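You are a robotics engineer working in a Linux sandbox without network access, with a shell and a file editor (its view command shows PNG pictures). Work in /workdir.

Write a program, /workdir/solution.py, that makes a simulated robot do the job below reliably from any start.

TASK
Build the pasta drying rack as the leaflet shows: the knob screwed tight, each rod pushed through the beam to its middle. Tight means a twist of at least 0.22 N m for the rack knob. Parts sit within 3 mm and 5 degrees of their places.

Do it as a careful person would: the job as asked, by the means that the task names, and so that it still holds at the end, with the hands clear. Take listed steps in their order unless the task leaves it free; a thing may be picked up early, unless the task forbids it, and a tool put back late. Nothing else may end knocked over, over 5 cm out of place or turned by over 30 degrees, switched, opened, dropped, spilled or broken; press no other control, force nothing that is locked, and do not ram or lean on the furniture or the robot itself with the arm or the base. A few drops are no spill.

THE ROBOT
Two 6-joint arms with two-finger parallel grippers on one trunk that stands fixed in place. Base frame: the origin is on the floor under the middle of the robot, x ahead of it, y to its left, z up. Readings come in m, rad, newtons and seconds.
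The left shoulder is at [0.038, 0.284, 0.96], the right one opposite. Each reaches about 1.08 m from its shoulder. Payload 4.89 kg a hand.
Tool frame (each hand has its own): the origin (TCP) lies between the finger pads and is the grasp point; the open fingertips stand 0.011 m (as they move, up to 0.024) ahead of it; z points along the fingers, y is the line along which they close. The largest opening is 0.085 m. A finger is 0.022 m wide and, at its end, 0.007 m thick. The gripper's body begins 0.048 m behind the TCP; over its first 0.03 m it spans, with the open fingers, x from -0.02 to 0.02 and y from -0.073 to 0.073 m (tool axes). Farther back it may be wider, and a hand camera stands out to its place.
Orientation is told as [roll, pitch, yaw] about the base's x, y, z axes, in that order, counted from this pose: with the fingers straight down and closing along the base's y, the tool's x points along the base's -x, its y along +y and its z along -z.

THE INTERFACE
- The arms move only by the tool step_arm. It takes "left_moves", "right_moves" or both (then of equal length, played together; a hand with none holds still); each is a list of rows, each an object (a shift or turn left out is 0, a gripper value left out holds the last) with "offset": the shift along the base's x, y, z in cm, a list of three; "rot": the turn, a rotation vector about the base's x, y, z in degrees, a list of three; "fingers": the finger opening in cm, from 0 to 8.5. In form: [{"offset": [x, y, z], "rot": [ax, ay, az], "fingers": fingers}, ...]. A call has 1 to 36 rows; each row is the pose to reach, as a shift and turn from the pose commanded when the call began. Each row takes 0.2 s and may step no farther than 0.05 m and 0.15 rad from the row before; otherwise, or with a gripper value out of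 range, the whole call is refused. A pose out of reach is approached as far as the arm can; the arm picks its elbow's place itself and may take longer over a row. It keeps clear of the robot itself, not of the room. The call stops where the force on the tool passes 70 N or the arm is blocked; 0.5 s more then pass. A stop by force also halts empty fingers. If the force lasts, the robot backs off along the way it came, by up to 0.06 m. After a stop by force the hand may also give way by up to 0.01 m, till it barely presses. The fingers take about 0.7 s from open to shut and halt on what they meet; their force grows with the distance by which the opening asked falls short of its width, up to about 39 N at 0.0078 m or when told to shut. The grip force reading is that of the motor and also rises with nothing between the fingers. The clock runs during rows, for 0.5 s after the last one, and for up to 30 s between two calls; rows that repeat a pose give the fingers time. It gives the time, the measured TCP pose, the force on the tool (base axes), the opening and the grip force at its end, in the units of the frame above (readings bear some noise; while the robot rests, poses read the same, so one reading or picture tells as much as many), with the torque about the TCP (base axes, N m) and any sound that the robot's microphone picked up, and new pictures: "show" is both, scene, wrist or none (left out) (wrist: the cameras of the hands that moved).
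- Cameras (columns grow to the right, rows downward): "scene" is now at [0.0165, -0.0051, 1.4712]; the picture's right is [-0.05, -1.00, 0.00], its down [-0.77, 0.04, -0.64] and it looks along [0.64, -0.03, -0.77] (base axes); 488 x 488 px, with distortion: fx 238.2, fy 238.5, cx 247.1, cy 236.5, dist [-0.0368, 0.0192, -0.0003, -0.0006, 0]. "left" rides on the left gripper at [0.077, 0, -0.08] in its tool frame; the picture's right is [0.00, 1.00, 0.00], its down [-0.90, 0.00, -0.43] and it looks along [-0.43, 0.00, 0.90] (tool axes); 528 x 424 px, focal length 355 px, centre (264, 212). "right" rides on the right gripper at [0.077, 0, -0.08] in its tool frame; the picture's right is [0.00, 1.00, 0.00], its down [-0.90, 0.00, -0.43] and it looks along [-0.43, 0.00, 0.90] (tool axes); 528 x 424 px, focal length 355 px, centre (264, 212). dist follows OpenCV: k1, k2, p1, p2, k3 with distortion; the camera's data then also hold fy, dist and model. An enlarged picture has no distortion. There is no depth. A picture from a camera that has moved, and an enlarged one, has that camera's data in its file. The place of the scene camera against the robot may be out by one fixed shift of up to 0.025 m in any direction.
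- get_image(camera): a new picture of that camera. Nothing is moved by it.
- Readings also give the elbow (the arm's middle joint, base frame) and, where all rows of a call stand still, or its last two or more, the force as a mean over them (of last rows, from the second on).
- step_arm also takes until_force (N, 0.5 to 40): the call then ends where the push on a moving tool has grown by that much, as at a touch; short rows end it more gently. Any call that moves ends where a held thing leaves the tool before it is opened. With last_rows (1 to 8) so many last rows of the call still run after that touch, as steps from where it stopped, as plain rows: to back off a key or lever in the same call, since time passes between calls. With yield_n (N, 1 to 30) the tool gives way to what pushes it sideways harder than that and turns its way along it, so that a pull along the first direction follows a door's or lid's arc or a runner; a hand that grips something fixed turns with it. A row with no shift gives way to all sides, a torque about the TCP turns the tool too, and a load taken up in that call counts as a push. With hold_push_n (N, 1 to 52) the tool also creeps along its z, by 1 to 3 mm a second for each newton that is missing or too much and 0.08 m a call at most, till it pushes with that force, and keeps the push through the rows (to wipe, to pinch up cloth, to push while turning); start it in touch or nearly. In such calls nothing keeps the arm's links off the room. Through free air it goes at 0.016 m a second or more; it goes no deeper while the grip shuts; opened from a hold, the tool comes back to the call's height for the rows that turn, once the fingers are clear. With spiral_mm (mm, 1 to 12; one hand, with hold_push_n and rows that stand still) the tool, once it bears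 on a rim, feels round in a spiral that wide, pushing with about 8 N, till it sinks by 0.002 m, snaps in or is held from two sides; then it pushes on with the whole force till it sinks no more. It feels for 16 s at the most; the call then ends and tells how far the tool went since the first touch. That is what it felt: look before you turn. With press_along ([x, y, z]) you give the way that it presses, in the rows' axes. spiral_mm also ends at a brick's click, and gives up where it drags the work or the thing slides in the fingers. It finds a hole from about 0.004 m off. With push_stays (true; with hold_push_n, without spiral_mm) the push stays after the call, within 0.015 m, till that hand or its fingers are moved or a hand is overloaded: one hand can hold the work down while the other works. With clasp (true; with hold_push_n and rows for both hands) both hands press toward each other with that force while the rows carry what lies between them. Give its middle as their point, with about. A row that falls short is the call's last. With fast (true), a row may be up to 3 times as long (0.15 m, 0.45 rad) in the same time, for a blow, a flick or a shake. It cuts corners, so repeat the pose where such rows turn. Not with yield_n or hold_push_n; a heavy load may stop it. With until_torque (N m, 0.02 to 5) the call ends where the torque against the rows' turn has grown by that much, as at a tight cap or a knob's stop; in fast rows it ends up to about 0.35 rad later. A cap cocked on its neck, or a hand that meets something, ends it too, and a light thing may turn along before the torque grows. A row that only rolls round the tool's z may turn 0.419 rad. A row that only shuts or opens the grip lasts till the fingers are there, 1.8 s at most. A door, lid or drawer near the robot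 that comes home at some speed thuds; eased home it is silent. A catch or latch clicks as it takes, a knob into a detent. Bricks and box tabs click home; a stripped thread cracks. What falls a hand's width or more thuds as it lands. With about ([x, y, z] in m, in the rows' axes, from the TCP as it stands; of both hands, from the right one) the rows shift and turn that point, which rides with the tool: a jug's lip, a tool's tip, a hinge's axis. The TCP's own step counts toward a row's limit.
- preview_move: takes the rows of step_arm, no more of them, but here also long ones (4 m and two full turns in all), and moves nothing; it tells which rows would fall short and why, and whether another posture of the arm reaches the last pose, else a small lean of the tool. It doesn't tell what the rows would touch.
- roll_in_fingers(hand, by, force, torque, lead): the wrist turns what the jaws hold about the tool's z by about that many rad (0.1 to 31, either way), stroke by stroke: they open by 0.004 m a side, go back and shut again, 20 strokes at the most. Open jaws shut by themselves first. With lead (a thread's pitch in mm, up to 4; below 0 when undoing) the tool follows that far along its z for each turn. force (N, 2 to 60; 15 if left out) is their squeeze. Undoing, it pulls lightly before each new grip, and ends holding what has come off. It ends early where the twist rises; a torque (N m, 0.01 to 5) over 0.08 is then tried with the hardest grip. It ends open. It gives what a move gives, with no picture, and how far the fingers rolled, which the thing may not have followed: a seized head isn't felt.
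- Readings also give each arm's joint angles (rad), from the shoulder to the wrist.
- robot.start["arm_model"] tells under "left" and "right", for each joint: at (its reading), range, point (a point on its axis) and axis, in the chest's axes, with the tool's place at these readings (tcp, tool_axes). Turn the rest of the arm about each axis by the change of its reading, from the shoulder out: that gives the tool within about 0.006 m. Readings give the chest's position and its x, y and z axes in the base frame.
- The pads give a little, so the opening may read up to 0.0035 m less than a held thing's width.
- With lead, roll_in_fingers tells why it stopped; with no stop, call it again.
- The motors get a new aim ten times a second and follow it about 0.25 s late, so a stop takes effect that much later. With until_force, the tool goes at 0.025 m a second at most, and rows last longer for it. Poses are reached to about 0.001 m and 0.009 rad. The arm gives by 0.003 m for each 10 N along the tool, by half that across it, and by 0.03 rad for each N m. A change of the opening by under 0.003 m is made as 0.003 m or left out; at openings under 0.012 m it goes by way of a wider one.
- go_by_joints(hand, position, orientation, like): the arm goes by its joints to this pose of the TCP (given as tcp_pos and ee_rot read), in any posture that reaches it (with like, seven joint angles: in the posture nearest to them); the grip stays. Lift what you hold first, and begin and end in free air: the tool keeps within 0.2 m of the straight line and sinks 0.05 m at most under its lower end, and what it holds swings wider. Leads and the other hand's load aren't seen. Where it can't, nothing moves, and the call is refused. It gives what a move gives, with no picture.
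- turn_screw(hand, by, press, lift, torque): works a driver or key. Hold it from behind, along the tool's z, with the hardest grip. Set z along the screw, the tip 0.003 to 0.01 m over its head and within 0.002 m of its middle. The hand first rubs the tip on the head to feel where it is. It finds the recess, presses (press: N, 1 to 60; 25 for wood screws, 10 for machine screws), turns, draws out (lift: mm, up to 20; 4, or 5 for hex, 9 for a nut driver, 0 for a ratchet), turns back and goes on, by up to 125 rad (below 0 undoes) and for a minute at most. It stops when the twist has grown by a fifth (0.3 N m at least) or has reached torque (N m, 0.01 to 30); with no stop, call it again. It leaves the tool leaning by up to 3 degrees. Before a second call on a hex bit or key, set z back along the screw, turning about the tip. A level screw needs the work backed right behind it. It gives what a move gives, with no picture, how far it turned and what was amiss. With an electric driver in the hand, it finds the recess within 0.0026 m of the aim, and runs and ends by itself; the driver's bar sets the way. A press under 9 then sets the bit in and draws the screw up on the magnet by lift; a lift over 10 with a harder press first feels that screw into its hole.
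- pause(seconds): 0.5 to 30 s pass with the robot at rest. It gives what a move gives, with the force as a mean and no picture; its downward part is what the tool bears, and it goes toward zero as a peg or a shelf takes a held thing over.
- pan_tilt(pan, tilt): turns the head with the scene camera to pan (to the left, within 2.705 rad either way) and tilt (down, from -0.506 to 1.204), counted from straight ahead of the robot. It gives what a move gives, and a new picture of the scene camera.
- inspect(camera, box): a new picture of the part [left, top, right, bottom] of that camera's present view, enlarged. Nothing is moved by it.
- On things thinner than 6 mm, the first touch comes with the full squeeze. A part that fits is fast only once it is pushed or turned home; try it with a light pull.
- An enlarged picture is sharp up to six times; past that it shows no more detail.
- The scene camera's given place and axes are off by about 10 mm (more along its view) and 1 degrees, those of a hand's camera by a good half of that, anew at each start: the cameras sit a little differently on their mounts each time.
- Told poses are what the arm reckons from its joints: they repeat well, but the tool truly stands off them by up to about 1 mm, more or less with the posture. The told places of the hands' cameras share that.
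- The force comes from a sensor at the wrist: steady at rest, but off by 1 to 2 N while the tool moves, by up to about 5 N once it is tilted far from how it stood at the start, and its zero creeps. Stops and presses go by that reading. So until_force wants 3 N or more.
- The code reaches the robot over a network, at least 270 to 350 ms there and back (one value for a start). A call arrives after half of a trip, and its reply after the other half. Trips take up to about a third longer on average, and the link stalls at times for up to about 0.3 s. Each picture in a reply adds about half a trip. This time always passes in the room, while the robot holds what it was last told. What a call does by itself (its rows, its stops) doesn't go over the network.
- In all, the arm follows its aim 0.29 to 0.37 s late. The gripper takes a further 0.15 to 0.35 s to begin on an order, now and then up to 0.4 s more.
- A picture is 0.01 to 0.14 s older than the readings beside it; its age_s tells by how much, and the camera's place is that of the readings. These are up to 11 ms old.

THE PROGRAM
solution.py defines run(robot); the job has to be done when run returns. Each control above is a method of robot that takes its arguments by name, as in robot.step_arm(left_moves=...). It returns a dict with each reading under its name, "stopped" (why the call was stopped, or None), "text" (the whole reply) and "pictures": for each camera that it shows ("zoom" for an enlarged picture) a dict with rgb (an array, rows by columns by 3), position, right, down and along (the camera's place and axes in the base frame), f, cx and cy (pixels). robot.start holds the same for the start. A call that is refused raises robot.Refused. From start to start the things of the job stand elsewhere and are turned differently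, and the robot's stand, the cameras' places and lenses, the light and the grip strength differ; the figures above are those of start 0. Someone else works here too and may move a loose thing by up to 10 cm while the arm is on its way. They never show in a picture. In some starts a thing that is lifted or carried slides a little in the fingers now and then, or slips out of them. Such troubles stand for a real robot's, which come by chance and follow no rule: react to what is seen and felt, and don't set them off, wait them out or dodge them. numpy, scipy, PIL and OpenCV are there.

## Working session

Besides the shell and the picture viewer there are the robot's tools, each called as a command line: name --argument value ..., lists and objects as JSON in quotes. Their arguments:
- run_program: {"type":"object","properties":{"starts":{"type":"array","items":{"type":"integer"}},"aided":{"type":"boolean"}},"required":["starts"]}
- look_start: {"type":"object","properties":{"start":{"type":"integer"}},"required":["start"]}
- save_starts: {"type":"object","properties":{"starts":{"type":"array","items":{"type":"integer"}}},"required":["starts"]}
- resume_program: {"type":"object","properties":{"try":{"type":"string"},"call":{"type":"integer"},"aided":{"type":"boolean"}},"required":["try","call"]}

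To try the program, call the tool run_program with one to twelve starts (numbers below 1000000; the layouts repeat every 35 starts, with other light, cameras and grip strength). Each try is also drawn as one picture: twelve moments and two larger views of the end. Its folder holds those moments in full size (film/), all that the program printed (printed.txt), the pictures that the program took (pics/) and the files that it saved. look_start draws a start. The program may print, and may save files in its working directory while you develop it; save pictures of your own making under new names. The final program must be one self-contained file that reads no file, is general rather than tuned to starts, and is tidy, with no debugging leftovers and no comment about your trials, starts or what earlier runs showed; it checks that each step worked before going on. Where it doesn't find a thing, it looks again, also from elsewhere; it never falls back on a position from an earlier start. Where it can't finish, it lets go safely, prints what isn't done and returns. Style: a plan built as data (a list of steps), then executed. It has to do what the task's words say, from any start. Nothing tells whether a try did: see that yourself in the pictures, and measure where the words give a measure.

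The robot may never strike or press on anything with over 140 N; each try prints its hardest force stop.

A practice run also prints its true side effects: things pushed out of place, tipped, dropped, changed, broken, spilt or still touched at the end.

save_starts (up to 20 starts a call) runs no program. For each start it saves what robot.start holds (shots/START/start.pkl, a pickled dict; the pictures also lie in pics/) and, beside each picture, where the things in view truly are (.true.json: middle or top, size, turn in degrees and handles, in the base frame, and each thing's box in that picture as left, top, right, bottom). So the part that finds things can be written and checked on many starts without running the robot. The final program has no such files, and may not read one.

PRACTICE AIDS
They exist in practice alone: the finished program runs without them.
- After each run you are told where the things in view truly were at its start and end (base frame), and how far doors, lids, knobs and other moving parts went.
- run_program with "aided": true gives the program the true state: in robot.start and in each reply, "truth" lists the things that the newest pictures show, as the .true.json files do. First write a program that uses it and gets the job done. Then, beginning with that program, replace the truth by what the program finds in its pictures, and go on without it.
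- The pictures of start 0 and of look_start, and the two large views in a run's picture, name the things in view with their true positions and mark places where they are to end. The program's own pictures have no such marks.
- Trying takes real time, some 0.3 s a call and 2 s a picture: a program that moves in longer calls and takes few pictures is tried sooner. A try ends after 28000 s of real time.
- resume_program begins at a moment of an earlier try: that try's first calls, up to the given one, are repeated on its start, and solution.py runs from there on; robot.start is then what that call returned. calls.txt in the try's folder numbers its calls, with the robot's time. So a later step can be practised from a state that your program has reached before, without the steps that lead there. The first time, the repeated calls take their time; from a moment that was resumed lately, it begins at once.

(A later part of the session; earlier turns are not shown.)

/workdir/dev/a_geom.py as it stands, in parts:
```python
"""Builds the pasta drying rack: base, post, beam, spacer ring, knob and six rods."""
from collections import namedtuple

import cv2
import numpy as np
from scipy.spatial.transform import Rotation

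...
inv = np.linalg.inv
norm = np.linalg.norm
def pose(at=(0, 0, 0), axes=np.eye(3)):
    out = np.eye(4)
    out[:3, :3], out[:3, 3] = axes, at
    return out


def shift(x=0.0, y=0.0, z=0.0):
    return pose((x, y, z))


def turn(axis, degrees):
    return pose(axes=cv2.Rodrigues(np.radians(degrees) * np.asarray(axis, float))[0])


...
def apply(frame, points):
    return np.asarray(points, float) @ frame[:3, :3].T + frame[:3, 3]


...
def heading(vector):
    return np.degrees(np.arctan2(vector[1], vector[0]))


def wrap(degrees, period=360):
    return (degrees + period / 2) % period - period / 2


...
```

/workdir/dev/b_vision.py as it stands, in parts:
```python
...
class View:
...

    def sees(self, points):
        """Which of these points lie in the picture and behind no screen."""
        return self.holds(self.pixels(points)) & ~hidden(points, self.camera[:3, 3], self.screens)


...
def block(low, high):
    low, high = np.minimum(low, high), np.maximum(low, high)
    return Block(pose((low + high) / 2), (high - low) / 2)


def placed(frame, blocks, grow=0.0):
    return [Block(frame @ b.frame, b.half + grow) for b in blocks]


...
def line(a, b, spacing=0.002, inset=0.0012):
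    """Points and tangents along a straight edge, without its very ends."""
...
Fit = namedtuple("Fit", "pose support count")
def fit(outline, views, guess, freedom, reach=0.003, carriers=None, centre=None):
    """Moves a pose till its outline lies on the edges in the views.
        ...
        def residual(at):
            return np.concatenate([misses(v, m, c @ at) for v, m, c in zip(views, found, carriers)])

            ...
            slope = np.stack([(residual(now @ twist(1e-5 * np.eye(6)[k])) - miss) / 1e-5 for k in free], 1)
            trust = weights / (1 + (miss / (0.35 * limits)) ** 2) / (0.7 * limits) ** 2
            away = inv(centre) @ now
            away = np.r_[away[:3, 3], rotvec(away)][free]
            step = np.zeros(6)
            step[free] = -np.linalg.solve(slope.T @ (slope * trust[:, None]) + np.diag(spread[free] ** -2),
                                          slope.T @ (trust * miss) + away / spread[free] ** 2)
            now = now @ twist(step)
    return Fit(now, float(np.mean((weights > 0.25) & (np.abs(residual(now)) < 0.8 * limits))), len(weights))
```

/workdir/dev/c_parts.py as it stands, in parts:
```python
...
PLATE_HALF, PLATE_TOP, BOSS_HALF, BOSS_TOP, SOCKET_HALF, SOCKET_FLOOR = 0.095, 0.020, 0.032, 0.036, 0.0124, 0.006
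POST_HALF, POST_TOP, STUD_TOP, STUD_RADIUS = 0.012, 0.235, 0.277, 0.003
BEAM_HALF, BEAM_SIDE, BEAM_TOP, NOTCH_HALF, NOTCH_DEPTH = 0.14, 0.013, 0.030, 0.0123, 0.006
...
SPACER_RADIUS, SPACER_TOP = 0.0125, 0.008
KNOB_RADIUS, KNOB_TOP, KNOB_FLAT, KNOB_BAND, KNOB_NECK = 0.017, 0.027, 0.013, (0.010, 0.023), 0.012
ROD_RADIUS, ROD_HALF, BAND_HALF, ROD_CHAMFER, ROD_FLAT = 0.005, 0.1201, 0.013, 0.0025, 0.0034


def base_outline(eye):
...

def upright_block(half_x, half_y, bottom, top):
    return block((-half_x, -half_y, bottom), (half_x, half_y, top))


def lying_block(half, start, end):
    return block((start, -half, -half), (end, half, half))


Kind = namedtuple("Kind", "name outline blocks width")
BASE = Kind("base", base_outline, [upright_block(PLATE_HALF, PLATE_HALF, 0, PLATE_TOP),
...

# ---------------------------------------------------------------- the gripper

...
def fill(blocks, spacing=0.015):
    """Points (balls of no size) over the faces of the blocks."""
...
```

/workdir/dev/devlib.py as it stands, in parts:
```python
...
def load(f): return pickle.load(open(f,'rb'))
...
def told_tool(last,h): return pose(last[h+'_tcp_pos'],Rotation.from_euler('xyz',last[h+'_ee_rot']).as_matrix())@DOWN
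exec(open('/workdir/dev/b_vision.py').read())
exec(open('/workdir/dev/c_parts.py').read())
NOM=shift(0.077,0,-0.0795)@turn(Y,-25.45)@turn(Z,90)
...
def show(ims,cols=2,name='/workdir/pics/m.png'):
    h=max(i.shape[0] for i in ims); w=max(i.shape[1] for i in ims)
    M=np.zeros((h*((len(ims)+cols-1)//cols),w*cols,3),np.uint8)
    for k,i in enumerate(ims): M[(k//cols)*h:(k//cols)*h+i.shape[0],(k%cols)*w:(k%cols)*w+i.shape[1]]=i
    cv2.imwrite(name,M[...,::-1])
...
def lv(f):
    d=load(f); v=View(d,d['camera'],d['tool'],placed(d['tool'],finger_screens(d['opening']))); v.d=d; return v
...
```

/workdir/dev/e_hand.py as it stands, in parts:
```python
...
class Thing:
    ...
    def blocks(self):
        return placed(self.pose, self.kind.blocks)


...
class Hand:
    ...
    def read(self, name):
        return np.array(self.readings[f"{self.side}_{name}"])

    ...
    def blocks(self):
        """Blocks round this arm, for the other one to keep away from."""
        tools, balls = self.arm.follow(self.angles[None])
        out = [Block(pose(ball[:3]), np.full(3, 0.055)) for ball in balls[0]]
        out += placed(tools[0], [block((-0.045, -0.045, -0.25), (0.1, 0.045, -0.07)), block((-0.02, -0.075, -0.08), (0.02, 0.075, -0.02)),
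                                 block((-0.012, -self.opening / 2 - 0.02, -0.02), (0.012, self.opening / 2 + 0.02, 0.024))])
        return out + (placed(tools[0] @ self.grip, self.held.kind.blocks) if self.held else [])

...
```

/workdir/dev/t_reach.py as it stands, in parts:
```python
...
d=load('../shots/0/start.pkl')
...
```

View /workdir/pics/m.png

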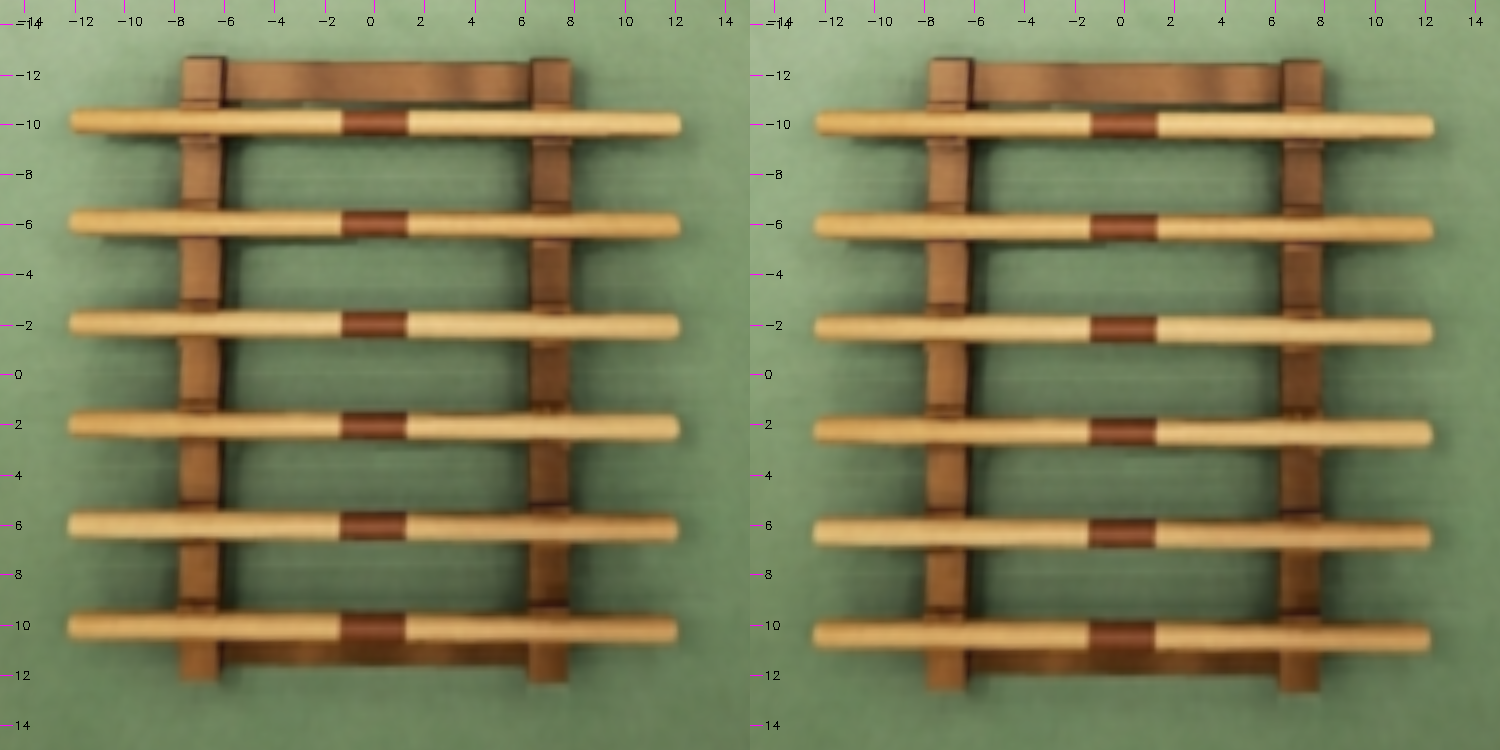

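```bash
cd /workdir/dev; python - <<'E'
s=open('c_parts.py').read()
s=s.replace('''ROD_RADIUS, ROD_HALF, BAND_HALF, ROD_CHAMFER, ROD_FLAT = 0.005, 0.1201, 0.013, 0.0025, 0.0034
''','''ROD_RADIUS, ROD_HALF, BAND_HALF, ROD_CHAMFER, ROD_FLAT = 0.005, 0.1201, 0.013, 0.0025, 0.0034
RAIL, RAIL_HALF, RAIL_TOP, BOARD, BOARD_TOP = (0.062, 0.078), 0.125, 0.017, (0.105, 0.121), 0.006
''')
s=s.replace('''def upright_block(''','''def rest_outline(eye):
    out = [line((side * x, -RAIL_HALF, RAIL_TOP), (side * x, RAIL_HALF, RAIL_TOP), 0.005) for side in (1, -1) for x in RAIL]
    for side in (1, -1):
        out.append(line((-RAIL[0], side * BOARD[1], BOARD_TOP), (RAIL[0], side * BOARD[1], BOARD_TOP), 0.005))
        out += [line((s * RAIL[0], side * RAIL_HALF, RAIL_TOP), (s * RAIL[1], side * RAIL_HALF, RAIL_TOP)) for s in (1, -1)]
    return np.vstack(out)


def upright_block(''',1)
a=s.index('Kind = namedtuple'); b=s.index('# ---------------------------------------------------------------- the gripper')
s=s[:a]+'''# level: how high its own frame lies over the table; period: after how many degrees it looks the same (0: round)
Kind = namedtuple("Kind", "name outline blocks width level period")
BASE = Kind("base", base_outline, [upright_block(PLATE_HALF, PLATE_HALF, 0, PLATE_TOP),
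                                   upright_block(BOSS_HALF, BOSS_HALF, PLATE_TOP, BOSS_TOP)], 2 * BOSS_HALF, 0, 90)
POST = Kind("post", post_outline, [lying_block(POST_HALF, 0, POST_TOP), lying_block(STUD_RADIUS, POST_TOP, STUD_TOP)],
            2 * POST_HALF, POST_HALF, 360)
BEAM = Kind("beam", beam_outline, [upright_block(BEAM_HALF, BEAM_SIDE, 0, BEAM_TOP)], 2 * BEAM_SIDE, 0, 180)
SPACER = Kind("spacer ring", spacer_outline, [upright_block(0.012, 0.012, 0, SPACER_TOP)], 2 * SPACER_RADIUS, 0, 0)
KNOB = Kind("knob", knob_outline, [upright_block(0.016, 0.016, 0, KNOB_TOP)], 2 * KNOB_RADIUS, 0, 0)
ROD = Kind("rod", rod_outline, [lying_block(ROD_RADIUS, -ROD_HALF, ROD_HALF)], 2 * ROD_RADIUS, RAIL_TOP, 180)
REST = Kind("rod rest", rest_outline,
            [block((side * RAIL[0], -RAIL_HALF, 0), (side * RAIL[1], RAIL_HALF, RAIL_TOP)) for side in (1, -1)]
            + [block((-RAIL[0], side * BOARD[0], 0), (RAIL[0], side * BOARD[1], BOARD_TOP)) for side in (1, -1)], 0, 0, 180)


'''+s[b:]
open('c_parts.py','w').write(s)
E
cat > f_find.py <<'E'


# ---------------------------------------------------------------- finding things on the table

CELL = 0.003
GRID = np.stack(np.meshgrid(np.arange(0.45, 1.16, CELL), np.arange(-0.75, 0.75, CELL), indexing="ij"), -1)


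def corners(blocks):
    return fill(blocks, 1.0)[:, :3]


def plan_view(views, height, known=()):
    """How green each cell of the table's plan is at this height: the most that any view shows, or NaN."""
    points = np.dstack([GRID, np.full(GRID.shape[:2], height)])
    out = np.full(GRID.shape[:2], np.nan, np.float32)
    for view in views:
        red, green, blue = np.moveaxis(view.smooth, -1, 0)
        image = (green - np.maximum(red, blue)) / (green + red + 10)
        for screen in view.screens + list(known):
            box = corners([screen])
            if apply(inv(view.camera), box)[:, 2].min() > 0.005:
                cv2.fillConvexPoly(image, cv2.convexHull(np.round(view.pixels(box)).astype(np.int32)), np.nan)
        pixels = view.pixels(points).astype(np.float32)
        out = np.fmax(out, cv2.remap(image, pixels, None, cv2.INTER_LINEAR, borderValue=np.nan))
    return out


def table_edges(views, top):
    """The lines (normal and offset) that bound the green table top."""
    green = plan_view(views, top)
    patches = cv2.connectedComponents(cv2.erode((green > 0.015).astype(np.uint8), np.ones((3, 3))))[1]
    sure = np.bincount(patches[green > 0.04], minlength=patches.max() + 1)
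    sure[0] = 0
    return ConvexHull(GRID[(sure > 0.15 * sure.max())[patches]]).equations


def stencil(kind, yaw):
    """Weights that answer to the thing's footprint with bare table all round it."""
    half = int(norm(corners(kind.blocks)[:, :2], axis=1).max() / CELL) + 6
    cells = np.stack(np.meshgrid(*[CELL * np.arange(-half, half + 1)] * 2, indexing="ij"), -1) @ turn(Z, yaw)[:2, :2]
    if kind.period:
        out = np.min([np.max(np.abs(cells - b.frame[:2, 3]) - b.half[:2], -1) for b in kind.blocks], 0)
    else:
        out = norm(cells, axis=-1) - kind.width / 2
    inside, around = np.clip(0.5 - out / CELL, 0, 1), np.clip(2 - np.abs(out - 0.009) / CELL, 0, 1)
    return (inside / inside.sum() - around / around.sum()).astype(np.float32) / 2


def likely_places(kind, views, top, edges, known, count):
    """The poses at which the plan view looks most like the thing, and how much."""
    height = top + kind.level + kind.blocks[0].frame[2, 3] + 0.7 * kind.blocks[0].half[2]
    solid = np.nan_to_num(-np.tanh((plan_view(views, height, known) - 0.012) / 0.015))
    on_table = np.max(GRID @ edges[:, :2].T + edges[:, 2], -1) < 0
    solid *= on_table
    yaws = np.arange(0, kind.period or 1, 2.5 if kind is ROD else 4)
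    answers = np.stack([cv2.filter2D(solid, -1, stencil(kind, yaw), borderType=cv2.BORDER_CONSTANT) for yaw in yaws])
    best = answers.max(0) * on_table
    for _ in range(count):
        cell = np.unravel_index(best.argmax(), best.shape)
        at = pose((*GRID[cell], top + kind.level)) @ turn(Z, yaws[answers[:, cell[0], cell[1]].argmax()])
        yield at, best[cell]
        local = (GRID - GRID[cell]) @ at[:2, :2]
        best[np.all(np.abs(local) < np.maximum(0.7 * kind.blocks[0].half[:2], 0.015), -1)] = 0


def find(kind, views, top, edges, known, count=1):
    """Up to so many poses at which the views show a thing of this kind."""
    views = [view.behind(known) for view in views]
    freedom = (0.01, 0.01, 0.01 if kind is ROD else 0, 0, 0, 3 if kind.period else 0)
    found = []
    for at, likeness in likely_places(kind, views, top, edges, known, count + 3):
        guesses = [at, at @ shift(x=POST_TOP) @ turn(Z, 180)] if kind is POST else [at]
        for guess in guesses:
            fitted = fit(kind.outline, views, guess, freedom, 0.007)
            found.append((likeness * fitted.support, likeness, fitted))
    found.sort(key=lambda entry: -entry[0])
    return found
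E
python - <<'E'
s=open('/workdir/dev/b_vision.py').read()
s=s.replace('''    def sees(self, points):''','''    def behind(self, blocks):
        """The same view, with what these blocks hide left out."""
        out = copy(self)
        out.screens = self.screens + list(blocks)
        return out

    def sees(self, points):''')
open('/workdir/dev/b_vision.py','w').write(s)
s=open('/workdir/dev/a_geom.py').read()
s=s.replace('from collections import namedtuple\n','from collections import namedtuple\nfrom copy import copy\n').replace('from scipy.spatial.transform','from scipy.spatial import ConvexHull\nfrom scipy.spatial.transform')
open('/workdir/dev/a_geom.py','w').write(s)
E
cat > t_find.py <<'E'
import sys,time
from devlib import *
exec(open('f_find.py').read())
def views(st): return [lv(f) for f in sorted(glob.glob(f'../runs/01[67]_start{st}/v*.pkl'))]
NAMES={BASE.name:'pasta rack base',POST.name:'rack post',BEAM.name:'rack beam',SPACER.name:'spacer ring',KNOB.name:'rack knob',ROD.name:'drying rod',REST.name:'rod rest'}
def truth(st,vs):
    T=json.load(open(f'../shots/{st}/pics/000_scene.true.json'))['things']
    have={t['name'] for t in T}
    return T+[t for n,t in vs[-1].d['truth'].items() if n not in have]
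def err(kind,P,T):
    c=apply(P,[STUD_TOP/2,0,0]) if kind is POST else P[:3,3]
    ts=[t for t in T if t['name']==NAMES[kind.name]]
    if not ts: return '?'
    t=min(ts,key=lambda t:norm(c[:2]-t['centre'][:2]))
    yaw=t['yaw']+(90 if t['tilt']==90 else 0)
    return '%.1f/%.1f'%(1000*norm(c[:2]-t['centre'][:2]),wrap(heading(P[:3,0])-yaw,kind.period) if kind.period else 0)+(' z%.0f'%(1000*(c[2]-0.74)) if kind is ROD else '')
if __name__=='__main__':
  for st in map(int,sys.argv[1:]):
    vs=views(st); T=truth(st,vs); t0=time.time()
    vs=[vs[0],vs[2],vs[3]]
    edges=table_edges(vs,0.74); known=[]
    out=[]
    for kind in (BASE,REST,BEAM,POST,ROD,KNOB,SPACER):
        n=6 if kind is ROD else 1
        F=find(kind,vs,0.74,edges,known,n)
        for f in F[:n]: known+=placed(f[2].pose,kind.blocks,0.003)
        w=F[n-1]; x=F[n]
        out.append('%s %s L%.2f S%.2f|%.2f %.2f'%(kind.name[:5],err(kind,w[2].pose,T),w[1],w[2].support,x[1],x[2].support))
    print(st,' ; '.join(out),'%.0fs'%(time.time()-t0),flush=True)
E
(python t_find.py 0 1 2 3 4 5 6 7 8 9 > /tmp/a.txt 2>&1 &  python t_find.py 10 11 12 13 14 15 16 17 18 19 > /tmp/b.txt 2>&1; wait); cat /tmp/a.txt /tmp/b.txt
```

```text
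0 base 0.3/0.5 L0.99 S0.79|0.37 0.64 ; rod r 4.8/-0.4 L0.64 S0.79|0.33 0.56 ; beam 1.2/0.1 L0.97 S1.00|0.63 0.65 ; post 1.1/0.3 L0.93 S0.97|0.93 0.97 ; rod 83.6/-0.3 z22 L0.52 S0.63|0.53 0.62 ; knob 1.6/0.0 L0.97 S0.95|0.50 0.65 ; space 0.5/0.0 L0.77 S0.95|0.61 0.57 4s
1 base 1.4/0.5 L0.98 S0.99|0.39 0.57 ; rod r 4.3/0.1 L0.67 S0.80|0.36 0.58 ; beam 1.7/-0.2 L0.97 S0.95|0.57 0.60 ; post 1.4/0.2 L0.90 S0.90|0.89 0.90 ; rod 85.7/-0.2 z10 L0.49 S0.57|0.49 0.54 ; knob 2.2/0.0 L0.95 S0.95|0.56 0.50 ; space 1.6/0.0 L0.64 S1.00|0.61 0.67 4s
2 base 1.3/0.5 L0.84 S0.93|0.38 0.63 ; rod r 2.5/-0.1 L0.69 S0.78|0.37 0.60 ; beam 1.8/0.4 L0.89 S0.96|0.70 0.48 ; post 1.8/0.0 L0.86 S0.97|0.86 0.97 ; rod 321.0/14.9 z3 L0.55 S0.93|0.51 0.55 ; knob 1.4/0.0 L0.95 S0.94|0.48 0.50 ; space 1.1/0.0 L0.81 S0.98|0.51 0.69 4s
3 base 3.2/-0.1 L0.98 S0.84|0.47 0.49 ; rod r 3.2/-0.4 L0.63 S0.74|0.35 0.58 ; beam 3.0/0.4 L0.96 S0.92|0.80 0.56 ; post 3.3/-0.1 L0.94 S0.99|0.92 0.99 ; rod 351.0/-87.8 z9 L0.68 S0.58|0.51 0.75 ; knob 3.3/0.0 L0.98 S0.93|0.50 0.54 ; space 3.0/0.0 L0.95 S0.96|0.53 0.74 4s
4 base 1.9/-0.1 L1.00 S1.00|0.43 0.47 ; rod r 2.4/0.7 L0.65 S0.75|0.38 0.69 ; beam 2.2/0.2 L0.99 S0.97|0.78 0.51 ; post 1.5/0.3 L0.95 S0.97|0.94 0.97 ; rod 326.4/3.1 z10 L0.49 S0.85|0.47 0.54 ; knob 2.3/0.0 L0.96 S0.93|0.45 0.42 ; space 2.1/0.0 L0.72 S0.96|0.52 0.60 4s
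5 base 3.7/-0.2 L0.99 S0.96|0.44 0.38 ; rod r 5.2/0.2 L0.66 S0.63|0.35 0.49 ; beam 3.8/0.1 L0.78 S0.91|0.74 0.43 ; post 3.5/0.0 L0.96 S0.85|0.95 0.85 ; rod 324.3/-82.7 z19 L0.52 S0.78|0.57 0.61 ; knob 3.6/0.0 L0.92 S0.82|0.34 0.56 ; space 2.9/0.0 L0.63 S0.96|0.49 0.53 4s
6 base 1.2/-0.4 L1.00 S0.98|0.44 0.46 ; rod r 5.8/-0.5 L0.64 S0.75|0.35 0.59 ; beam 0.8/0.3 L0.93 S0.95|0.58 0.64 ; post 1.0/-0.1 L0.94 S0.99|0.92 0.99 ; rod 333.0/69.2 z15 L0.67 S0.69|0.62 0.68 ; knob 1.5/0.0 L0.93 S0.95|0.43 0.50 ; space 1.5/0.0 L0.72 S0.91|0.59 0.45 4s
7 base 1.3/-0.2 L0.99 S0.99|0.43 0.43 ; rod r 3.4/0.2 L0.66 S0.70|0.38 0.66 ; beam 1.6/0.5 L0.59 S0.97|0.75 0.47 ; post 0.7/0.2 L0.93 S0.97|0.93 0.97 ; rod 87.9/0.1 z20 L0.49 S0.56|0.48 0.56 ; knob 1.5/0.0 L0.88 S0.92|0.57 0.50 ; space 1.7/0.0 L0.46 S0.99|0.59 0.46 4s
8 base 2.0/0.2 L1.00 S1.00|0.47 0.44 ; rod r 1.2/0.3 L0.65 S0.73|0.37 0.67 ; beam 1.7/-0.4 L0.92 S0.95|0.56 0.64 ; post 1.7/0.1 L0.95 S0.97|0.95 0.97 ; rod 948.2/83.0 z17 L0.65 S0.72|0.62 0.74 ; knob 1.9/0.0 L0.96 S0.99|0.52 0.51 ; space 2.4/0.0 L0.75 S0.94|0.51 0.64 4s
9 base 1.2/0.5 L0.98 S0.83|0.41 0.35 ; rod r 1.9/-0.1 L0.68 S0.68|0.36 0.66 ; beam 1.2/-0.1 L0.99 S0.96|0.57 0.60 ; post 1.3/0.2 L0.93 S0.97|0.93 0.97 ; rod 901.6/86.1 z16 L0.65 S0.75|0.55 0.78 ; knob 0.7/0.0 L0.92 S0.97|0.55 0.58 ; space 581.3/0.0 L0.48 S0.61|0.49 0.59 4s
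10 base 3.1/0.3 L0.99 S0.84|0.35 0.42 ; rod r 3.6/-0.4 L0.68 S0.60|0.37 0.52 ; beam 2.7/0.4 L0.99 S1.00|0.59 0.65 ; post 3.1/-0.3 L0.95 S0.94|0.95 0.94 ; rod 1.1/-0.3 z15 L0.59 S0.90|0.55 0.86 ; knob 3.0/0.0 L0.96 S0.85|0.54 0.56 ; space 2.2/0.0 L0.89 S0.85|0.47 0.54 4s
11 base 0.5/-0.0 L1.00 S0.96|0.41 0.43 ; rod r 4.2/0.3 L0.70 S0.76|0.38 0.56 ; beam 0.9/-0.2 L0.98 S0.90|0.76 0.48 ; post 0.5/0.4 L0.96 S0.97|0.96 0.97 ; rod 345.7/-84.3 z34 L0.59 S0.84|0.66 0.70 ; knob 0.5/0.0 L0.96 S0.95|0.54 0.50 ; space 1.0/0.0 L0.86 S0.88|0.58 0.67 4s
12 base 3.1/0.2 L0.97 S0.98|0.49 0.43 ; rod r 3.2/0.5 L0.65 S0.71|0.37 0.56 ; beam 2.7/0.4 L0.98 S0.93|0.68 0.60 ; post 4.1/0.4 L0.96 S0.84|0.96 0.84 ; rod 370.4/74.3 z15 L0.66 S0.59|0.53 0.67 ; knob 3.9/0.0 L0.92 S0.98|0.43 0.53 ; space 4.9/0.0 L0.89 S0.95|0.62 0.44 4s
13 base 1.0/0.1 L0.99 S0.79|0.42 0.44 ; rod r 1.1/-0.3 L0.68 S0.70|0.37 0.69 ; beam 0.8/-0.4 L0.74 S0.96|0.76 0.47 ; post 1.1/0.0 L0.94 S0.96|0.94 0.95 ; rod 368.3/79.0 z18 L0.62 S0.72|0.61 0.50 ; knob 0.9/0.0 L0.93 S0.94|0.42 0.49 ; space 1.4/0.0 L0.45 S0.93|0.44 0.55 4s
14 base 4.3/-0.1 L0.98 S0.82|0.42 0.48 ; rod r 2.9/0.3 L0.63 S0.67|0.36 0.56 ; beam 3.5/0.1 L0.94 S1.00|0.83 0.51 ; post 3.7/0.4 L0.96 S0.92|0.96 0.92 ; rod 315.2/-84.9 z32 L0.53 S0.92|0.65 0.66 ; knob 4.3/0.0 L0.94 S0.81|0.45 0.73 ; space 3.7/0.0 L0.72 S0.94|0.50 0.73 4s
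15 base 1.8/0.4 L0.99 S0.82|0.52 0.40 ; rod r 3.1/0.4 L0.66 S0.69|0.37 0.69 ; beam 1.7/-0.4 L0.96 S0.94|0.78 0.46 ; post 1.6/0.3 L0.95 S0.85|0.95 0.85 ; rod 918.2/75.1 z11 L0.52 S0.80|0.58 0.72 ; knob 1.5/0.0 L0.92 S0.93|0.48 0.59 ; space 1.5/0.0 L0.71 S1.00|0.59 0.66 4s
16 base 1.2/0.2 L0.99 S0.98|0.44 0.45 ; rod r 4.2/0.1 L0.62 S0.77|0.35 0.48 ; beam 1.1/-0.3 L0.98 S0.99|0.69 0.62 ; post 1.5/0.0 L0.96 S0.89|0.96 0.88 ; rod 880.3/61.2 z16 L0.67 S0.72|0.54 0.80 ; knob 1.6/0.0 L0.97 S0.94|0.42 0.63 ; space 0.9/0.0 L0.94 S0.96|0.62 0.52 4s
17 base 1.5/-0.5 L0.96 S0.93|0.42 0.49 ; rod r 3.1/-0.3 L0.65 S0.62|0.37 0.56 ; beam 1.1/0.5 L0.96 S0.97|0.76 0.43 ; post 1.1/-0.2 L0.94 S0.92|0.94 0.92 ; rod 914.4/78.2 z25 L0.69 S0.71|0.67 0.72 ; knob 1.1/0.0 L0.96 S0.90|0.47 0.70 ; space 1.5/0.0 L0.84 S1.00|0.52 0.70 4s
18 base 1.4/-0.0 L0.87 S0.63|0.39 0.54 ; rod r 4.7/0.3 L0.67 S0.72|0.38 0.58 ; beam 4.1/0.2 L0.78 S0.96|0.67 0.51 ; post 2.8/0.1 L0.82 S0.93|0.82 0.93 ; rod 262.6/-36.3 z9 L0.53 S0.81|0.48 0.64 ; knob 3.0/0.0 L0.94 S0.96|0.39 0.50 ; space 3.4/0.0 L0.75 S0.96|0.40 0.90 4s
19 base 0.8/-0.2 L0.99 S0.98|0.53 0.49 ; rod r 3.3/0.0 L0.68 S0.65|0.37 0.66 ; beam 1.3/-0.2 L1.00 S0.94|0.57 0.62 ; post 1.7/-0.3 L0.96 S0.86|0.95 0.86 ; rod 1.8/-0.1 z15 L0.57 S0.80|0.55 0.80 ; knob 1.3/0.0 L0.90 S0.87|0.34 0.83 ; space 1.8/0.0 L0.73 S0.91|0.42 0.60 3s
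```

```bash
cd /workdir/dev; python - <<'E'
s=open('b_vision.py').read()
s=s.replace("    return Fit(now, float(np.mean((weights > 0.25) & (np.abs(residual(now)) < 0.8 * limits))), len(weights))",
"    backed = np.clip(2 * weights - 0.6, 0, 1) * (np.abs(residual(now)) < 0.8 * limits)\n    return Fit(now, float(backed.mean()), len(weights))")
open('b_vision.py','w').write(s)
s=open('f_find.py').read()
a=s.index('def plan_view'); b=s.index('def table_edges')
s=s[:a]+'''def plan_view(views, height, known=()):
    """How green each cell of the table's plan is at this height, most of all in the nearest view; NaN if unseen."""
    points = np.dstack([GRID, np.full(GRID.shape[:2], height)])
    total, weights = np.zeros((2, *GRID.shape[:2]))
    for view in views:
        red, green, blue = np.moveaxis(view.smooth, -1, 0)
        image = np.clip((green - np.maximum(red, blue)) / (green + red + 10), -0.03, 0.06)
        for screen in view.screens + list(known):
            box = corners([screen])
            if apply(inv(view.camera), box)[:, 2].min() > 0.005:
                cv2.fillConvexPoly(image, cv2.convexHull(np.round(view.pixels(box)).astype(np.int32)), np.nan)
        seen = cv2.remap(image, view.pixels(points).astype(np.float32), None, cv2.INTER_LINEAR, borderValue=np.nan)
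        weight = np.isfinite(seen) * norm(points - view.camera[:3, 3], axis=2) ** -12
        total, weights = total + weight * np.nan_to_num(seen), weights + weight
    return (total / np.where(weights > 0, weights, np.nan)).astype(np.float32)


'''+s[b:]
s=s.replace('''        guesses = [at, at @ shift(x=POST_TOP) @ turn(Z, 180)] if kind is POST else [at]
        for guess in guesses:
            fitted = fit(kind.outline, views, guess, freedom, 0.007)
            found.append((likeness * fitted.support, likeness, fitted))
''','''        fitted = fit(kind.outline, views, at, freedom, 0.007)
        found.append((likeness * fitted.support, likeness, fitted))
''')
s=s.replace("edges[:, 2], -1) < 0\n    solid *= on_table","edges[:, 2], -1) < -0.004\n    solid *= on_table")
open('f_find.py','w').write(s)
s=open('t_find.py').read()
s=s.replace("kind.blocks,0.003)","kind.blocks,0.005)")
open('t_find.py','w').write(s)
E
(python t_find.py 0 1 2 3 4 5 6 7 8 9 > /tmp/a.txt 2>&1 &  python t_find.py 10 11 12 13 14 15 16 17 18 19 > /tmp/b.txt 2>&1; wait); cat /tmp/a.txt /tmp/b.txt | sed 's/ 0\./ ./g; s/L0/L/g; s/S0/S/g; s/|0/|/g'
```

```text
0 base .3/0.5 L.94 S.78|.38 .47 ; rod r 4.8/-0.4 L.66 S.71|.38 .45 ; beam 1.2/0.1 L.97 S1.00|.55 .69 ; post 1.1/0.3 L.92 S.96|.92 .87 ; rod 337.8/19.2 z22 L.50 S.83|.50 .52 ; knob 1.6/0.0 L.97 S.95|.46 .40 ; space .5/0.0 L.81 S.95|.61 .43 4s
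1 base 1.4/0.5 L.96 S.96|.39 .44 ; rod r 4.3/0.1 L.66 S.77|.36 .52 ; beam 1.7/-0.2 L.90 S.93|.52 .54 ; post 1.4/0.2 L.90 S.90|.89 .84 ; rod 86.0/-0.4 z27 L.46 S.53|.46 .47 ; knob 2.2/0.0 L.97 S.94|.50 .34 ; space 1.6/0.0 L.67 S1.00|.59 .50 4s
2 base 1.3/0.5 L.81 S.88|.38 .51 ; rod r 2.5/-0.1 L.69 S.72|.36 .53 ; beam 1.8/0.4 L.77 S.93|.74 .39 ; post 1.8/0.0 L.84 S.96|.82 .89 ; rod 330.0/15.2 z11 L.54 S.77|.50 .81 ; knob 1.4/0.0 L.98 S.94|.42 .41 ; space 1.1/0.0 L.85 S.97|.50 .52 3s
3 base 3.2/-0.1 L.93 S.83|.45 .33 ; rod r 3.2/-0.4 L.65 S.67|.36 .52 ; beam 3.0/0.4 L.95 S.92|.58 .74 ; post 3.3/-0.1 L.87 S.99|.83 .91 ; rod 344.8/-89.8 z21 L.65 S.58|.52 .71 ; knob 3.3/0.0 L.98 S.93|.50 .45 ; space 3.0/0.0 L.95 S.96|.53 .63 3s
4 base 1.9/-0.1 L.99 S1.00|.43 .42 ; rod r 2.4/0.7 L.65 S.69|.37 .65 ; beam 2.2/0.2 L.93 S.97|.56 .62 ; post 1.5/0.3 L.95 S.97|.93 .94 ; rod 337.7/3.5 z3 L.49 S.77|.45 .45 ; knob 2.3/0.0 L.97 S.90|.35 .16 ; space 2.1/0.0 L.75 S.96|.51 .37 3s
5 base 3.7/-0.2 L.96 S.95|.42 .31 ; rod r 5.2/0.2 L.67 S.57|.37 .43 ; beam 3.8/0.1 L.74 S.90|.81 .37 ; post 3.5/0.0 L.94 S.84|.93 .77 ; rod 82.3/0.3 z15 L.48 S.48|.47 .48 ; knob 3.6/0.0 L.92 S.82|.41 .36 ; space 2.9/0.0 L.65 S.96|.48 .40 4s
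6 base 1.2/-0.4 L.97 S.97|.45 .41 ; rod r 5.8/-0.5 L.63 S.71|.35 .52 ; beam .8/0.3 L.84 S.95|.75 .44 ; post 1.0/-0.1 L.88 S.99|.85 .92 ; rod 326.5/69.2 z21 L.61 S.54|.46 .58 ; knob 1.5/0.0 L.95 S.94|.39 .40 ; space 1.5/0.0 L.74 S.92|.47 .46 4s
7 base 1.3/-0.2 L.95 S.97|.40 .35 ; rod r 3.4/0.2 L.66 S.67|.38 .59 ; beam 1.6/0.5 L.58 S.97|.80 .37 ; post .7/0.2 L.93 S.97|.92 .91 ; rod 321.1/4.1 z22 L.54 S.74|.47 .52 ; knob 1.5/0.0 L.94 S.92|.35 .46 ; space 1.7/0.0 L.49 S.99|.55 .38 3s
8 base 2.0/0.2 L.97 S1.00|.47 .35 ; rod r 1.2/0.3 L.66 S.65|.38 .61 ; beam 1.7/-0.4 L.91 S.95|.56 .61 ; post 1.7/0.1 L.92 S.97|.92 .89 ; rod 356.0/83.1 z21 L.58 S.54|.50 .46 ; knob 1.9/0.0 L.95 S.98|.50 .42 ; space 2.4/0.0 L.78 S.94|.51 .44 3s
9 base 1.2/0.5 L.97 S.81|.37 .37 ; rod r 1.9/-0.1 L.65 S.64|.37 .61 ; beam 1.2/-0.1 L.89 S.96|.78 .39 ; post 1.3/0.2 L.89 S.97|.90 .89 ; rod 397.7/86.2 z21 L.59 S.60|.51 .61 ; knob .7/0.0 L.93 S.96|.45 .52 ; space 1.4/0.0 L.47 S.94|.52 .41 3s
10 base 3.1/0.3 L.94 S.82|.35 .35 ; rod r 3.6/-0.4 L.68 S.53|.35 .46 ; beam 2.7/0.5 L.97 S1.00|.59 .58 ; post 3.1/-0.3 L.89 S.94|.88 .88 ; rod 360.0/-89.0 z19 L.50 S.76|.48 .63 ; knob 3.0/0.0 L.95 S.85|.54 .47 ; space 2.2/0.0 L.89 S.85|.47 .33 4s
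11 base .5/-0.0 L.98 S.95|.41 .40 ; rod r 4.2/0.3 L.67 S.70|.38 .52 ; beam .9/-0.2 L.96 S.90|.74 .38 ; post .5/0.4 L.91 S.97|.90 .89 ; rod 152.4/18.4 z11 L.50 S.82|.51 .55 ; knob .5/0.0 L.95 S.95|.48 .34 ; space 1.0/0.0 L.91 S.88|.59 .34 4s
12 base 3.1/0.2 L.89 S.97|.47 .38 ; rod r 3.2/0.5 L.64 S.65|.37 .50 ; beam 2.7/0.4 L.93 S.93|.66 .52 ; post 4.1/0.4 L.89 S.83|.88 .77 ; rod 157.7/-12.7 z8 L.51 S.67|.51 .46 ; knob 3.9/0.0 L.94 S.98|.54 .29 ; space 4.9/0.0 L.91 S.94|.58 .39 3s
13 base 1.0/0.1 L.92 S.79|.43 .40 ; rod r 1.1/-0.3 L.68 S.62|.38 .61 ; beam .8/-0.4 L.72 S.95|.81 .44 ; post 1.1/0.0 L.93 S.96|.93 .90 ; rod 365.8/79.0 z20 L.58 S.52|.47 .48 ; knob .9/0.0 L.95 S.94|.42 .43 ; space 1.4/0.0 L.49 S.93|.44 .45 3s
14 base 4.3/-0.1 L.92 S.81|.42 .38 ; rod r 2.9/0.3 L.66 S.57|.37 .45 ; beam 3.5/0.1 L.93 S1.00|.56 .67 ; post 3.7/0.4 L.89 S.92|.88 .85 ; rod 321.7/20.1 z23 L.52 S.69|.50 .60 ; knob 4.3/0.0 L.93 S.81|.35 .54 ; space 3.7/0.0 L.74 S.94|.51 .55 3s
15 base 1.8/0.4 L.95 S.77|.49 .32 ; rod r 3.1/0.4 L.64 S.63|.37 .61 ; beam 1.7/-0.4 L.92 S.93|.78 .40 ; post 1.6/0.3 L.91 S.85|.91 .77 ; rod 400.0/-9.1 z11 L.50 S.73|.49 .65 ; knob 1.5/0.0 L.93 S.93|.51 .42 ; space 1.5/0.0 L.77 S1.00|.61 .49 4s
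16 base 1.2/0.2 L.95 S.98|.48 .33 ; rod r 4.2/0.1 L.63 S.70|.40 .39 ; beam 1.1/-0.3 L.97 S.99|.84 .40 ; post 1.5/0.0 L.96 S.89|.93 .82 ; rod 152.2/-27.3 z18 L.60 S.74|.55 .68 ; knob 1.6/0.0 L.98 S.94|.61 .48 ; space .9/0.0 L.95 S.96|.60 .45 4s
17 base 1.5/-0.5 L.92 S.93|.40 .40 ; rod r 3.2/-0.4 L.66 S.55|.38 .49 ; beam 1.1/0.5 L.94 S.97|.58 .54 ; post 1.1/-0.2 L.90 S.92|.90 .86 ; rod 212.9/-24.2 z12 L.51 S.83|.61 .63 ; knob 1.1/0.0 L.98 S.89|.46 .53 ; space 1.5/0.0 L.84 S.98|.56 .33 4s
18 base 1.4/-0.0 L.77 S.58|.37 .32 ; rod r 4.7/0.3 L.68 S.66|.38 .51 ; beam 4.1/0.2 L.60 S.94|.66 .42 ; post 2.8/0.1 L.76 S.91|.74 .87 ; rod 261.0/-36.7 z6 L.51 S.73|.46 .53 ; knob 3.0/0.0 L.92 S.96|.40 .43 ; space 3.4/0.0 L.79 S.96|.52 .47 4s
19 base .8/-0.2 L.97 S.97|.53 .41 ; rod r 3.3/0.0 L.68 S.58|.38 .57 ; beam 1.3/-0.2 L.87 S.93|.81 .38 ; post 1.7/-0.3 L.94 S.85|.94 .77 ; rod 341.9/-87.8 z19 L.52 S.50|.46 .44 ; knob 1.3/0.0 L.93 S.86|.41 .29 ; space 1.8/0.0 L.75 S.91|.42 .43 4s
```

```bash
cd /workdir/dev; cat > t_f2.py <<'E'
from t_find import *
ims=[]
for st in map(int,sys.argv[1:]):
    vs=views(st); T=truth(st,vs); vs=[vs[0],vs[2],vs[3]]
    edges=table_edges(vs,0.74); known=[]
    for kind in (BASE,REST,BEAM,POST):
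        F=find(kind,vs,0.74,edges,known,1); known+=placed(F[0][2].pose,kind.blocks,0.005)
    solid=np.nan_to_num(-np.tanh((plan_view(vs,0.76,known)-0.012)/0.015))*(np.max(GRID @ edges[:, :2].T + edges[:, 2], -1) < -0.004)
    ims.append(cv2.resize(np.dstack([(solid*127+128).astype(np.uint8)]*3),None,fx=1.5,fy=1.5))
    for f in find(ROD,vs,0.74,edges,known,6): print(st,err(ROD,f[2].pose,T),'%.2f %.2f'%(f[1],f[2].support),f[2].pose[:2,3])
show(ims,2)
E
python t_f2.py 7 9
```

```text
7 0.7/0.3 z15 0.72 0.98 [ 0.7627 -0.4167]
7 0.7/0.2 z15 0.70 0.99 [ 0.8431 -0.4177]
7 0.1/0.2 z16 0.72 0.92 [ 0.8831 -0.4181]
7 0.3/0.2 z15 0.70 0.92 [ 0.8029 -0.4172]
7 0.5/0.3 z15 0.54 0.97 [ 0.7225 -0.4161]
7 321.1/4.1 z22 0.54 0.74 [ 1.1339 -0.1758]
7 80.8/0.3 z16 0.47 0.52 [ 0.8838 -0.3372]
7 87.7/0.0 z20 0.46 0.42 [ 0.8031 -0.3293]
7 87.9/0.3 z16 0.50 0.37 [ 0.7638 -0.3281]
9 2.5/-0.8 z19 0.71 0.85 [ 0.772  -0.3147]
9 1.9/-0.4 z19 0.71 0.83 [ 0.7318 -0.3175]
9 2.8/-0.7 z17 0.69 0.86 [ 0.8523 -0.3093]
9 2.2/-0.4 z18 0.69 0.80 [ 0.8118 -0.3122]
9 2.2/-0.1 z16 0.47 0.77 [ 0.6919 -0.3201]
9 397.7/86.2 z21 0.59 0.60 [ 0.9805 -0.697 ]
9 82.6/-0.9 z20 0.51 0.61 [ 0.8466 -0.2296]
9 78.9/-0.3 z26 0.48 0.46 [ 0.7361 -0.3978]
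9 79.8/-0.7 z12 0.48 0.45 [ 0.8182 -0.3936]
```

View /workdir/pics/m.png

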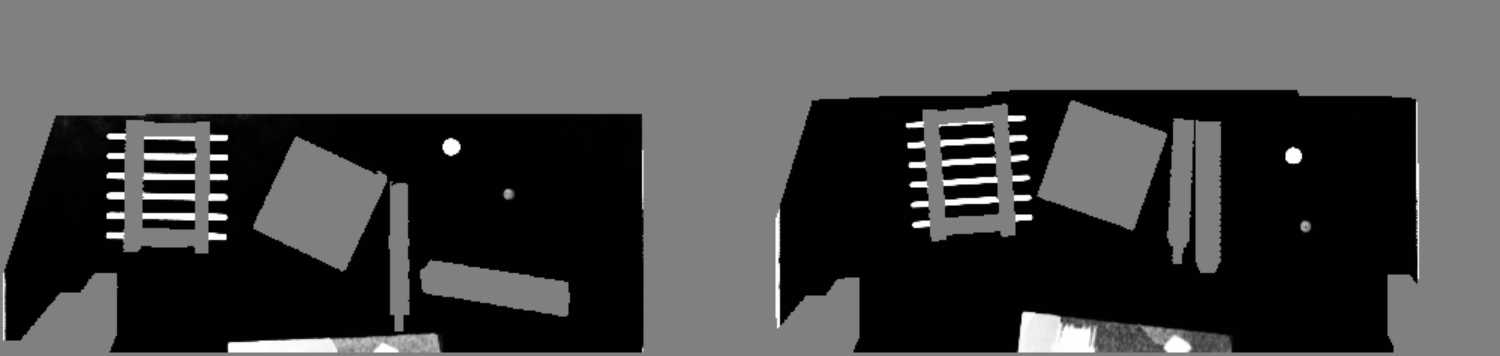

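```bash
cd /workdir/dev; python - <<'E'
s=open('f_find.py').read()
s=s.replace("np.nan_to_num(-np.tanh((plan_view(views, height, known) - 0.012) / 0.015))","np.nan_to_num(1 - 2 * np.clip(plan_view(views, height, known) / 0.05, 0, 1))")
s=s.replace("edges[:, 2], -1) < -0.004\n","edges[:, 2], -1) < -0.015\n")
s=s.replace("-0.03, 0.06)","-0.01, 0.06)")
open('f_find.py','w').write(s)
s=open('t_find.py').read()
s=s.replace("F=find(kind,vs,0.74,edges,known,n)","F=find(kind,vs,0.74,edges,known[:2]+known[6:] if kind is ROD else known,n)")
open('t_find.py','w').write(s)
E
(python t_find.py 0 1 2 3 4 5 6 7 8 9 > /tmp/a.txt 2>&1 &  python t_find.py 10 11 12 13 14 15 16 17 18 19 > /tmp/b.txt 2>&1; wait); cat /tmp/a.txt /tmp/b.txt | sed 's/ 0\./ ./g; s/L0/L/g; s/S0/S/g; s/|0/|/g; s/\/-\?0\.[0-9]//g'
```

```text
0 base .3 L.91 S.78|.39 .47 ; rod r 4.8 L.65 S.71|.39 .45 ; beam 1.2 L.97 S1.00|.56 .69 ; post 1.1 L.90 S.96|.89 .87 ; rod 1.8 z15 L.65 S.97|.55 .70 ; knob 1.6 L.98 S.95|.51 .58 ; space .5 L.92 S.95|.60 .51 4s
1 base 1.4 L.96 S.96|.40 .44 ; rod r 4.3 L.65 S.77|.37 .52 ; beam 1.7 L.86 S.93|.49 .54 ; post 1.4 L.89 S.90|.86 .84 ; rod .5 z16 L.63 S.98|.58 .58 ; knob 2.2 L.97 S.94|.59 .34 ; space 1.6 L.85 S1.00|.56 .50 4s
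2 base 1.3 L.76 S.88|.38 .51 ; rod r 2.5 L.68 S.72|.36 .53 ; beam 1.8 L.66 S.93|.69 .39 ; post 1.8 L.79 S.96|.77 .89 ; rod .9 z14 L.62 S.89|.58 .69 ; knob 1.4 L.98 S.94|.41 .46 ; space 1.1 L.95 S.97|.51 .53 4s
3 base 3.2 L.86 S.83|.38 .44 ; rod r 3.2 L.65 S.67|.36 .52 ; beam 3.0 L.89 S.92|.54 .74 ; post 3.3 L.83 S.99|.77 .91 ; rod 1.0 z13 L.69 S.85|.58 .63 ; knob 3.3 L.98 S.93|.67 .43 ; space 3.0 L.97 S.96|.53 .63 4s
4 base 1.9 L.99 S1.00|.41 .38 ; rod r 2.4 L.64 S.69|.37 .65 ; beam 2.2 L.89 S.97|.84 .38 ; post 1.5 L.96 S.97|.91 .94 ; rod 1.5 z15 L.60 S.96|.61 .63 ; knob 2.3 L.97 S.90|.41 .57 ; space 2.1 L.92 S.96|.51 .43 4s
5 base 3.7 L.94 S.95|.42 .31 ; rod r 5.2 L.67 S.57|.38 .43 ; beam 3.8 L.71 S.90|.77 .35 ; post 3.5 L.90 S.84|.90 .77 ; rod 2.6 z16 L.62 S.88|.62 .55 ; knob 3.6 L.93 S.82|.42 .33 ; space 2.9 L.84 S.96|.52 .37 4s
6 base 1.2 L.96 S.97|.41 .47 ; rod r 5.8 L.62 S.71|.35 .52 ; beam .8 L.77 S.95|.74 .44 ; post 1.0 L.87 S.99|.82 .92 ; rod 1.4 z17 L.64 S.93|.57 .57 ; knob 1.5 L.96 S.94|.46 .38 ; space 1.5 L.87 S.92|.52 .46 3s
7 base 1.3 L.93 S.97|.39 .35 ; rod r 3.4 L.62 S.67|.37 .59 ; beam 1.6 L.58 S.97|.79 .38 ; post .7 L.91 S.97|.90 .91 ; rod .5 z15 L.59 S.97|.68 .74 ; knob 1.5 L.95 S.92|.45 .39 ; space 1.7 L.71 S.99|.38 .42 3s
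8 base 2.0 L.95 S1.00|.47 .35 ; rod r 1.2 L.66 S.65|.38 .61 ; beam 1.7 L.90 S.95|.56 .61 ; post 1.7 L.90 S.97|.89 .89 ; rod .4 z15 L.64 S.96|.60 .62 ; knob 1.9 L.96 S.98|.51 .40 ; space 2.4 L.93 S.94|.52 .44 3s
9 base 1.2 L.96 S.81|.37 .37 ; rod r 1.9 L.65 S.64|.37 .61 ; beam 1.2 L.88 S.96|.75 .41 ; post 1.3 L.88 S.97|.87 .89 ; rod 2.2 z16 L.60 S.76|.61 .62 ; knob .7 L.94 S.96|.51 .32 ; space 1.4 L.70 S.94|.53 .40 3s
10 base 3.1 L.92 S.82|.36 .35 ; rod r 3.5 L.68 S.54|.39 .43 ; beam 2.7 L.94 S1.00|.58 .58 ; post 3.1 L.88 S.94|.86 .88 ; rod 1.1 z15 L.58 S.91|.63 .53 ; knob 3.0 L.96 S.85|.65 .47 ; space 2.2 L.97 S.85|.45 .35 4s
11 base .5 L.97 S.95|.38 .46 ; rod r 4.2 L.67 S.70|.38 .52 ; beam .9 L.91 S.90|.74 .41 ; post .5 L.90 S.97|.88 .89 ; rod .9 z17 L.62 S.93|.57 .64 ; knob .5 L.96 S.95|.53 .44 ; space 1.0 L.97 S.88|.44 .68 4s
12 base 3.1 L.85 S.97|.46 .35 ; rod r 3.2 L.64 S.65|.38 .50 ; beam 2.7 L.73 S.93|.75 .32 ; post 4.1 L.87 S.83|.85 .77 ; rod 1.9 z16 L.66 S.86|.55 .54 ; knob 3.9 L.95 S.98|.63 .29 ; space 4.9 L.96 S.94|.51 .36 4s
13 base 1.0 L.90 S.79|.46 .40 ; rod r 1.1 L.68 S.62|.38 .61 ; beam .8 L.68 S.95|.78 .41 ; post 1.1 L.92 S.96|.90 .90 ; rod 1.4 z15 L.63 S.94|.60 .57 ; knob .9 L.96 S.94|.50 .43 ; space 1.4 L.72 S.93|.51 .45 4s
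14 base 4.3 L.89 S.81|.43 .36 ; rod r 2.9 L.66 S.57|.38 .45 ; beam 3.5 L.94 S1.00|.57 .67 ; post 3.7 L.88 S.92|.86 .85 ; rod 3.0 z15 L.64 S.87|.64 .61 ; knob 4.3 L.94 S.81|.42 .55 ; space 3.7 L.92 S.94|.51 .42 4s
15 base 1.8 L.93 S.77|.49 .32 ; rod r 3.1 L.64 S.63|.37 .61 ; beam 1.7 L.87 S.93|.76 .39 ; post 1.6 L.89 S.85|.88 .77 ; rod 2.9 z20 L.69 S.75|.62 .62 ; knob 1.5 L.94 S.93|.59 .41 ; space 1.5 L.91 S1.00|.51 .55 4s
16 base 1.2 L.92 S.98|.40 .46 ; rod r 4.2 L.63 S.70|.40 .39 ; beam 1.1 L.96 S.99|.59 .57 ; post 1.5 L.93 S.89|.90 .82 ; rod 1.2 z15 L.72 S.79|.69 .74 ; knob 1.6 L.91 S.94|.68 .48 ; space .9 L.97 S.96|.38 .69 3s
17 base 1.5 L.88 S.93|.40 .40 ; rod r 3.2 L.65 S.55|.37 .49 ; beam 1.1 L.93 S.97|.59 .54 ; post 1.1 L.88 S.92|.86 .86 ; rod .7 z15 L.63 S.93|.59 .66 ; knob 1.1 L.99 S.89|.54 .64 ; space 1.5 L.93 S.98|.53 .48 3s
18 base 1.4 L.69 S.58|.38 .30 ; rod r 4.7 L.67 S.66|.38 .51 ; beam 4.1 L.53 S.94|.59 .44 ; post 2.8 L.63 S.91|.62 .87 ; rod 1.4 z17 L.66 S.77|.61 .68 ; knob 3.0 L.69 S.96|.41 .54 ; space 3.4 L.90 S.96|.58 .55 3s
19 base .8 L.95 S.97|.54 .41 ; rod r 3.3 L.67 S.58|.38 .57 ; beam 1.3 L.85 S.93|.79 .39 ; post 1.7 L.92 S.85|.90 .77 ; rod 1.8 z14 L.63 S.81|.65 .50 ; knob 1.3 L.94 S.86|.50 .35 ; space 1.8 L.90 S.91|.41 .34 4s
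```

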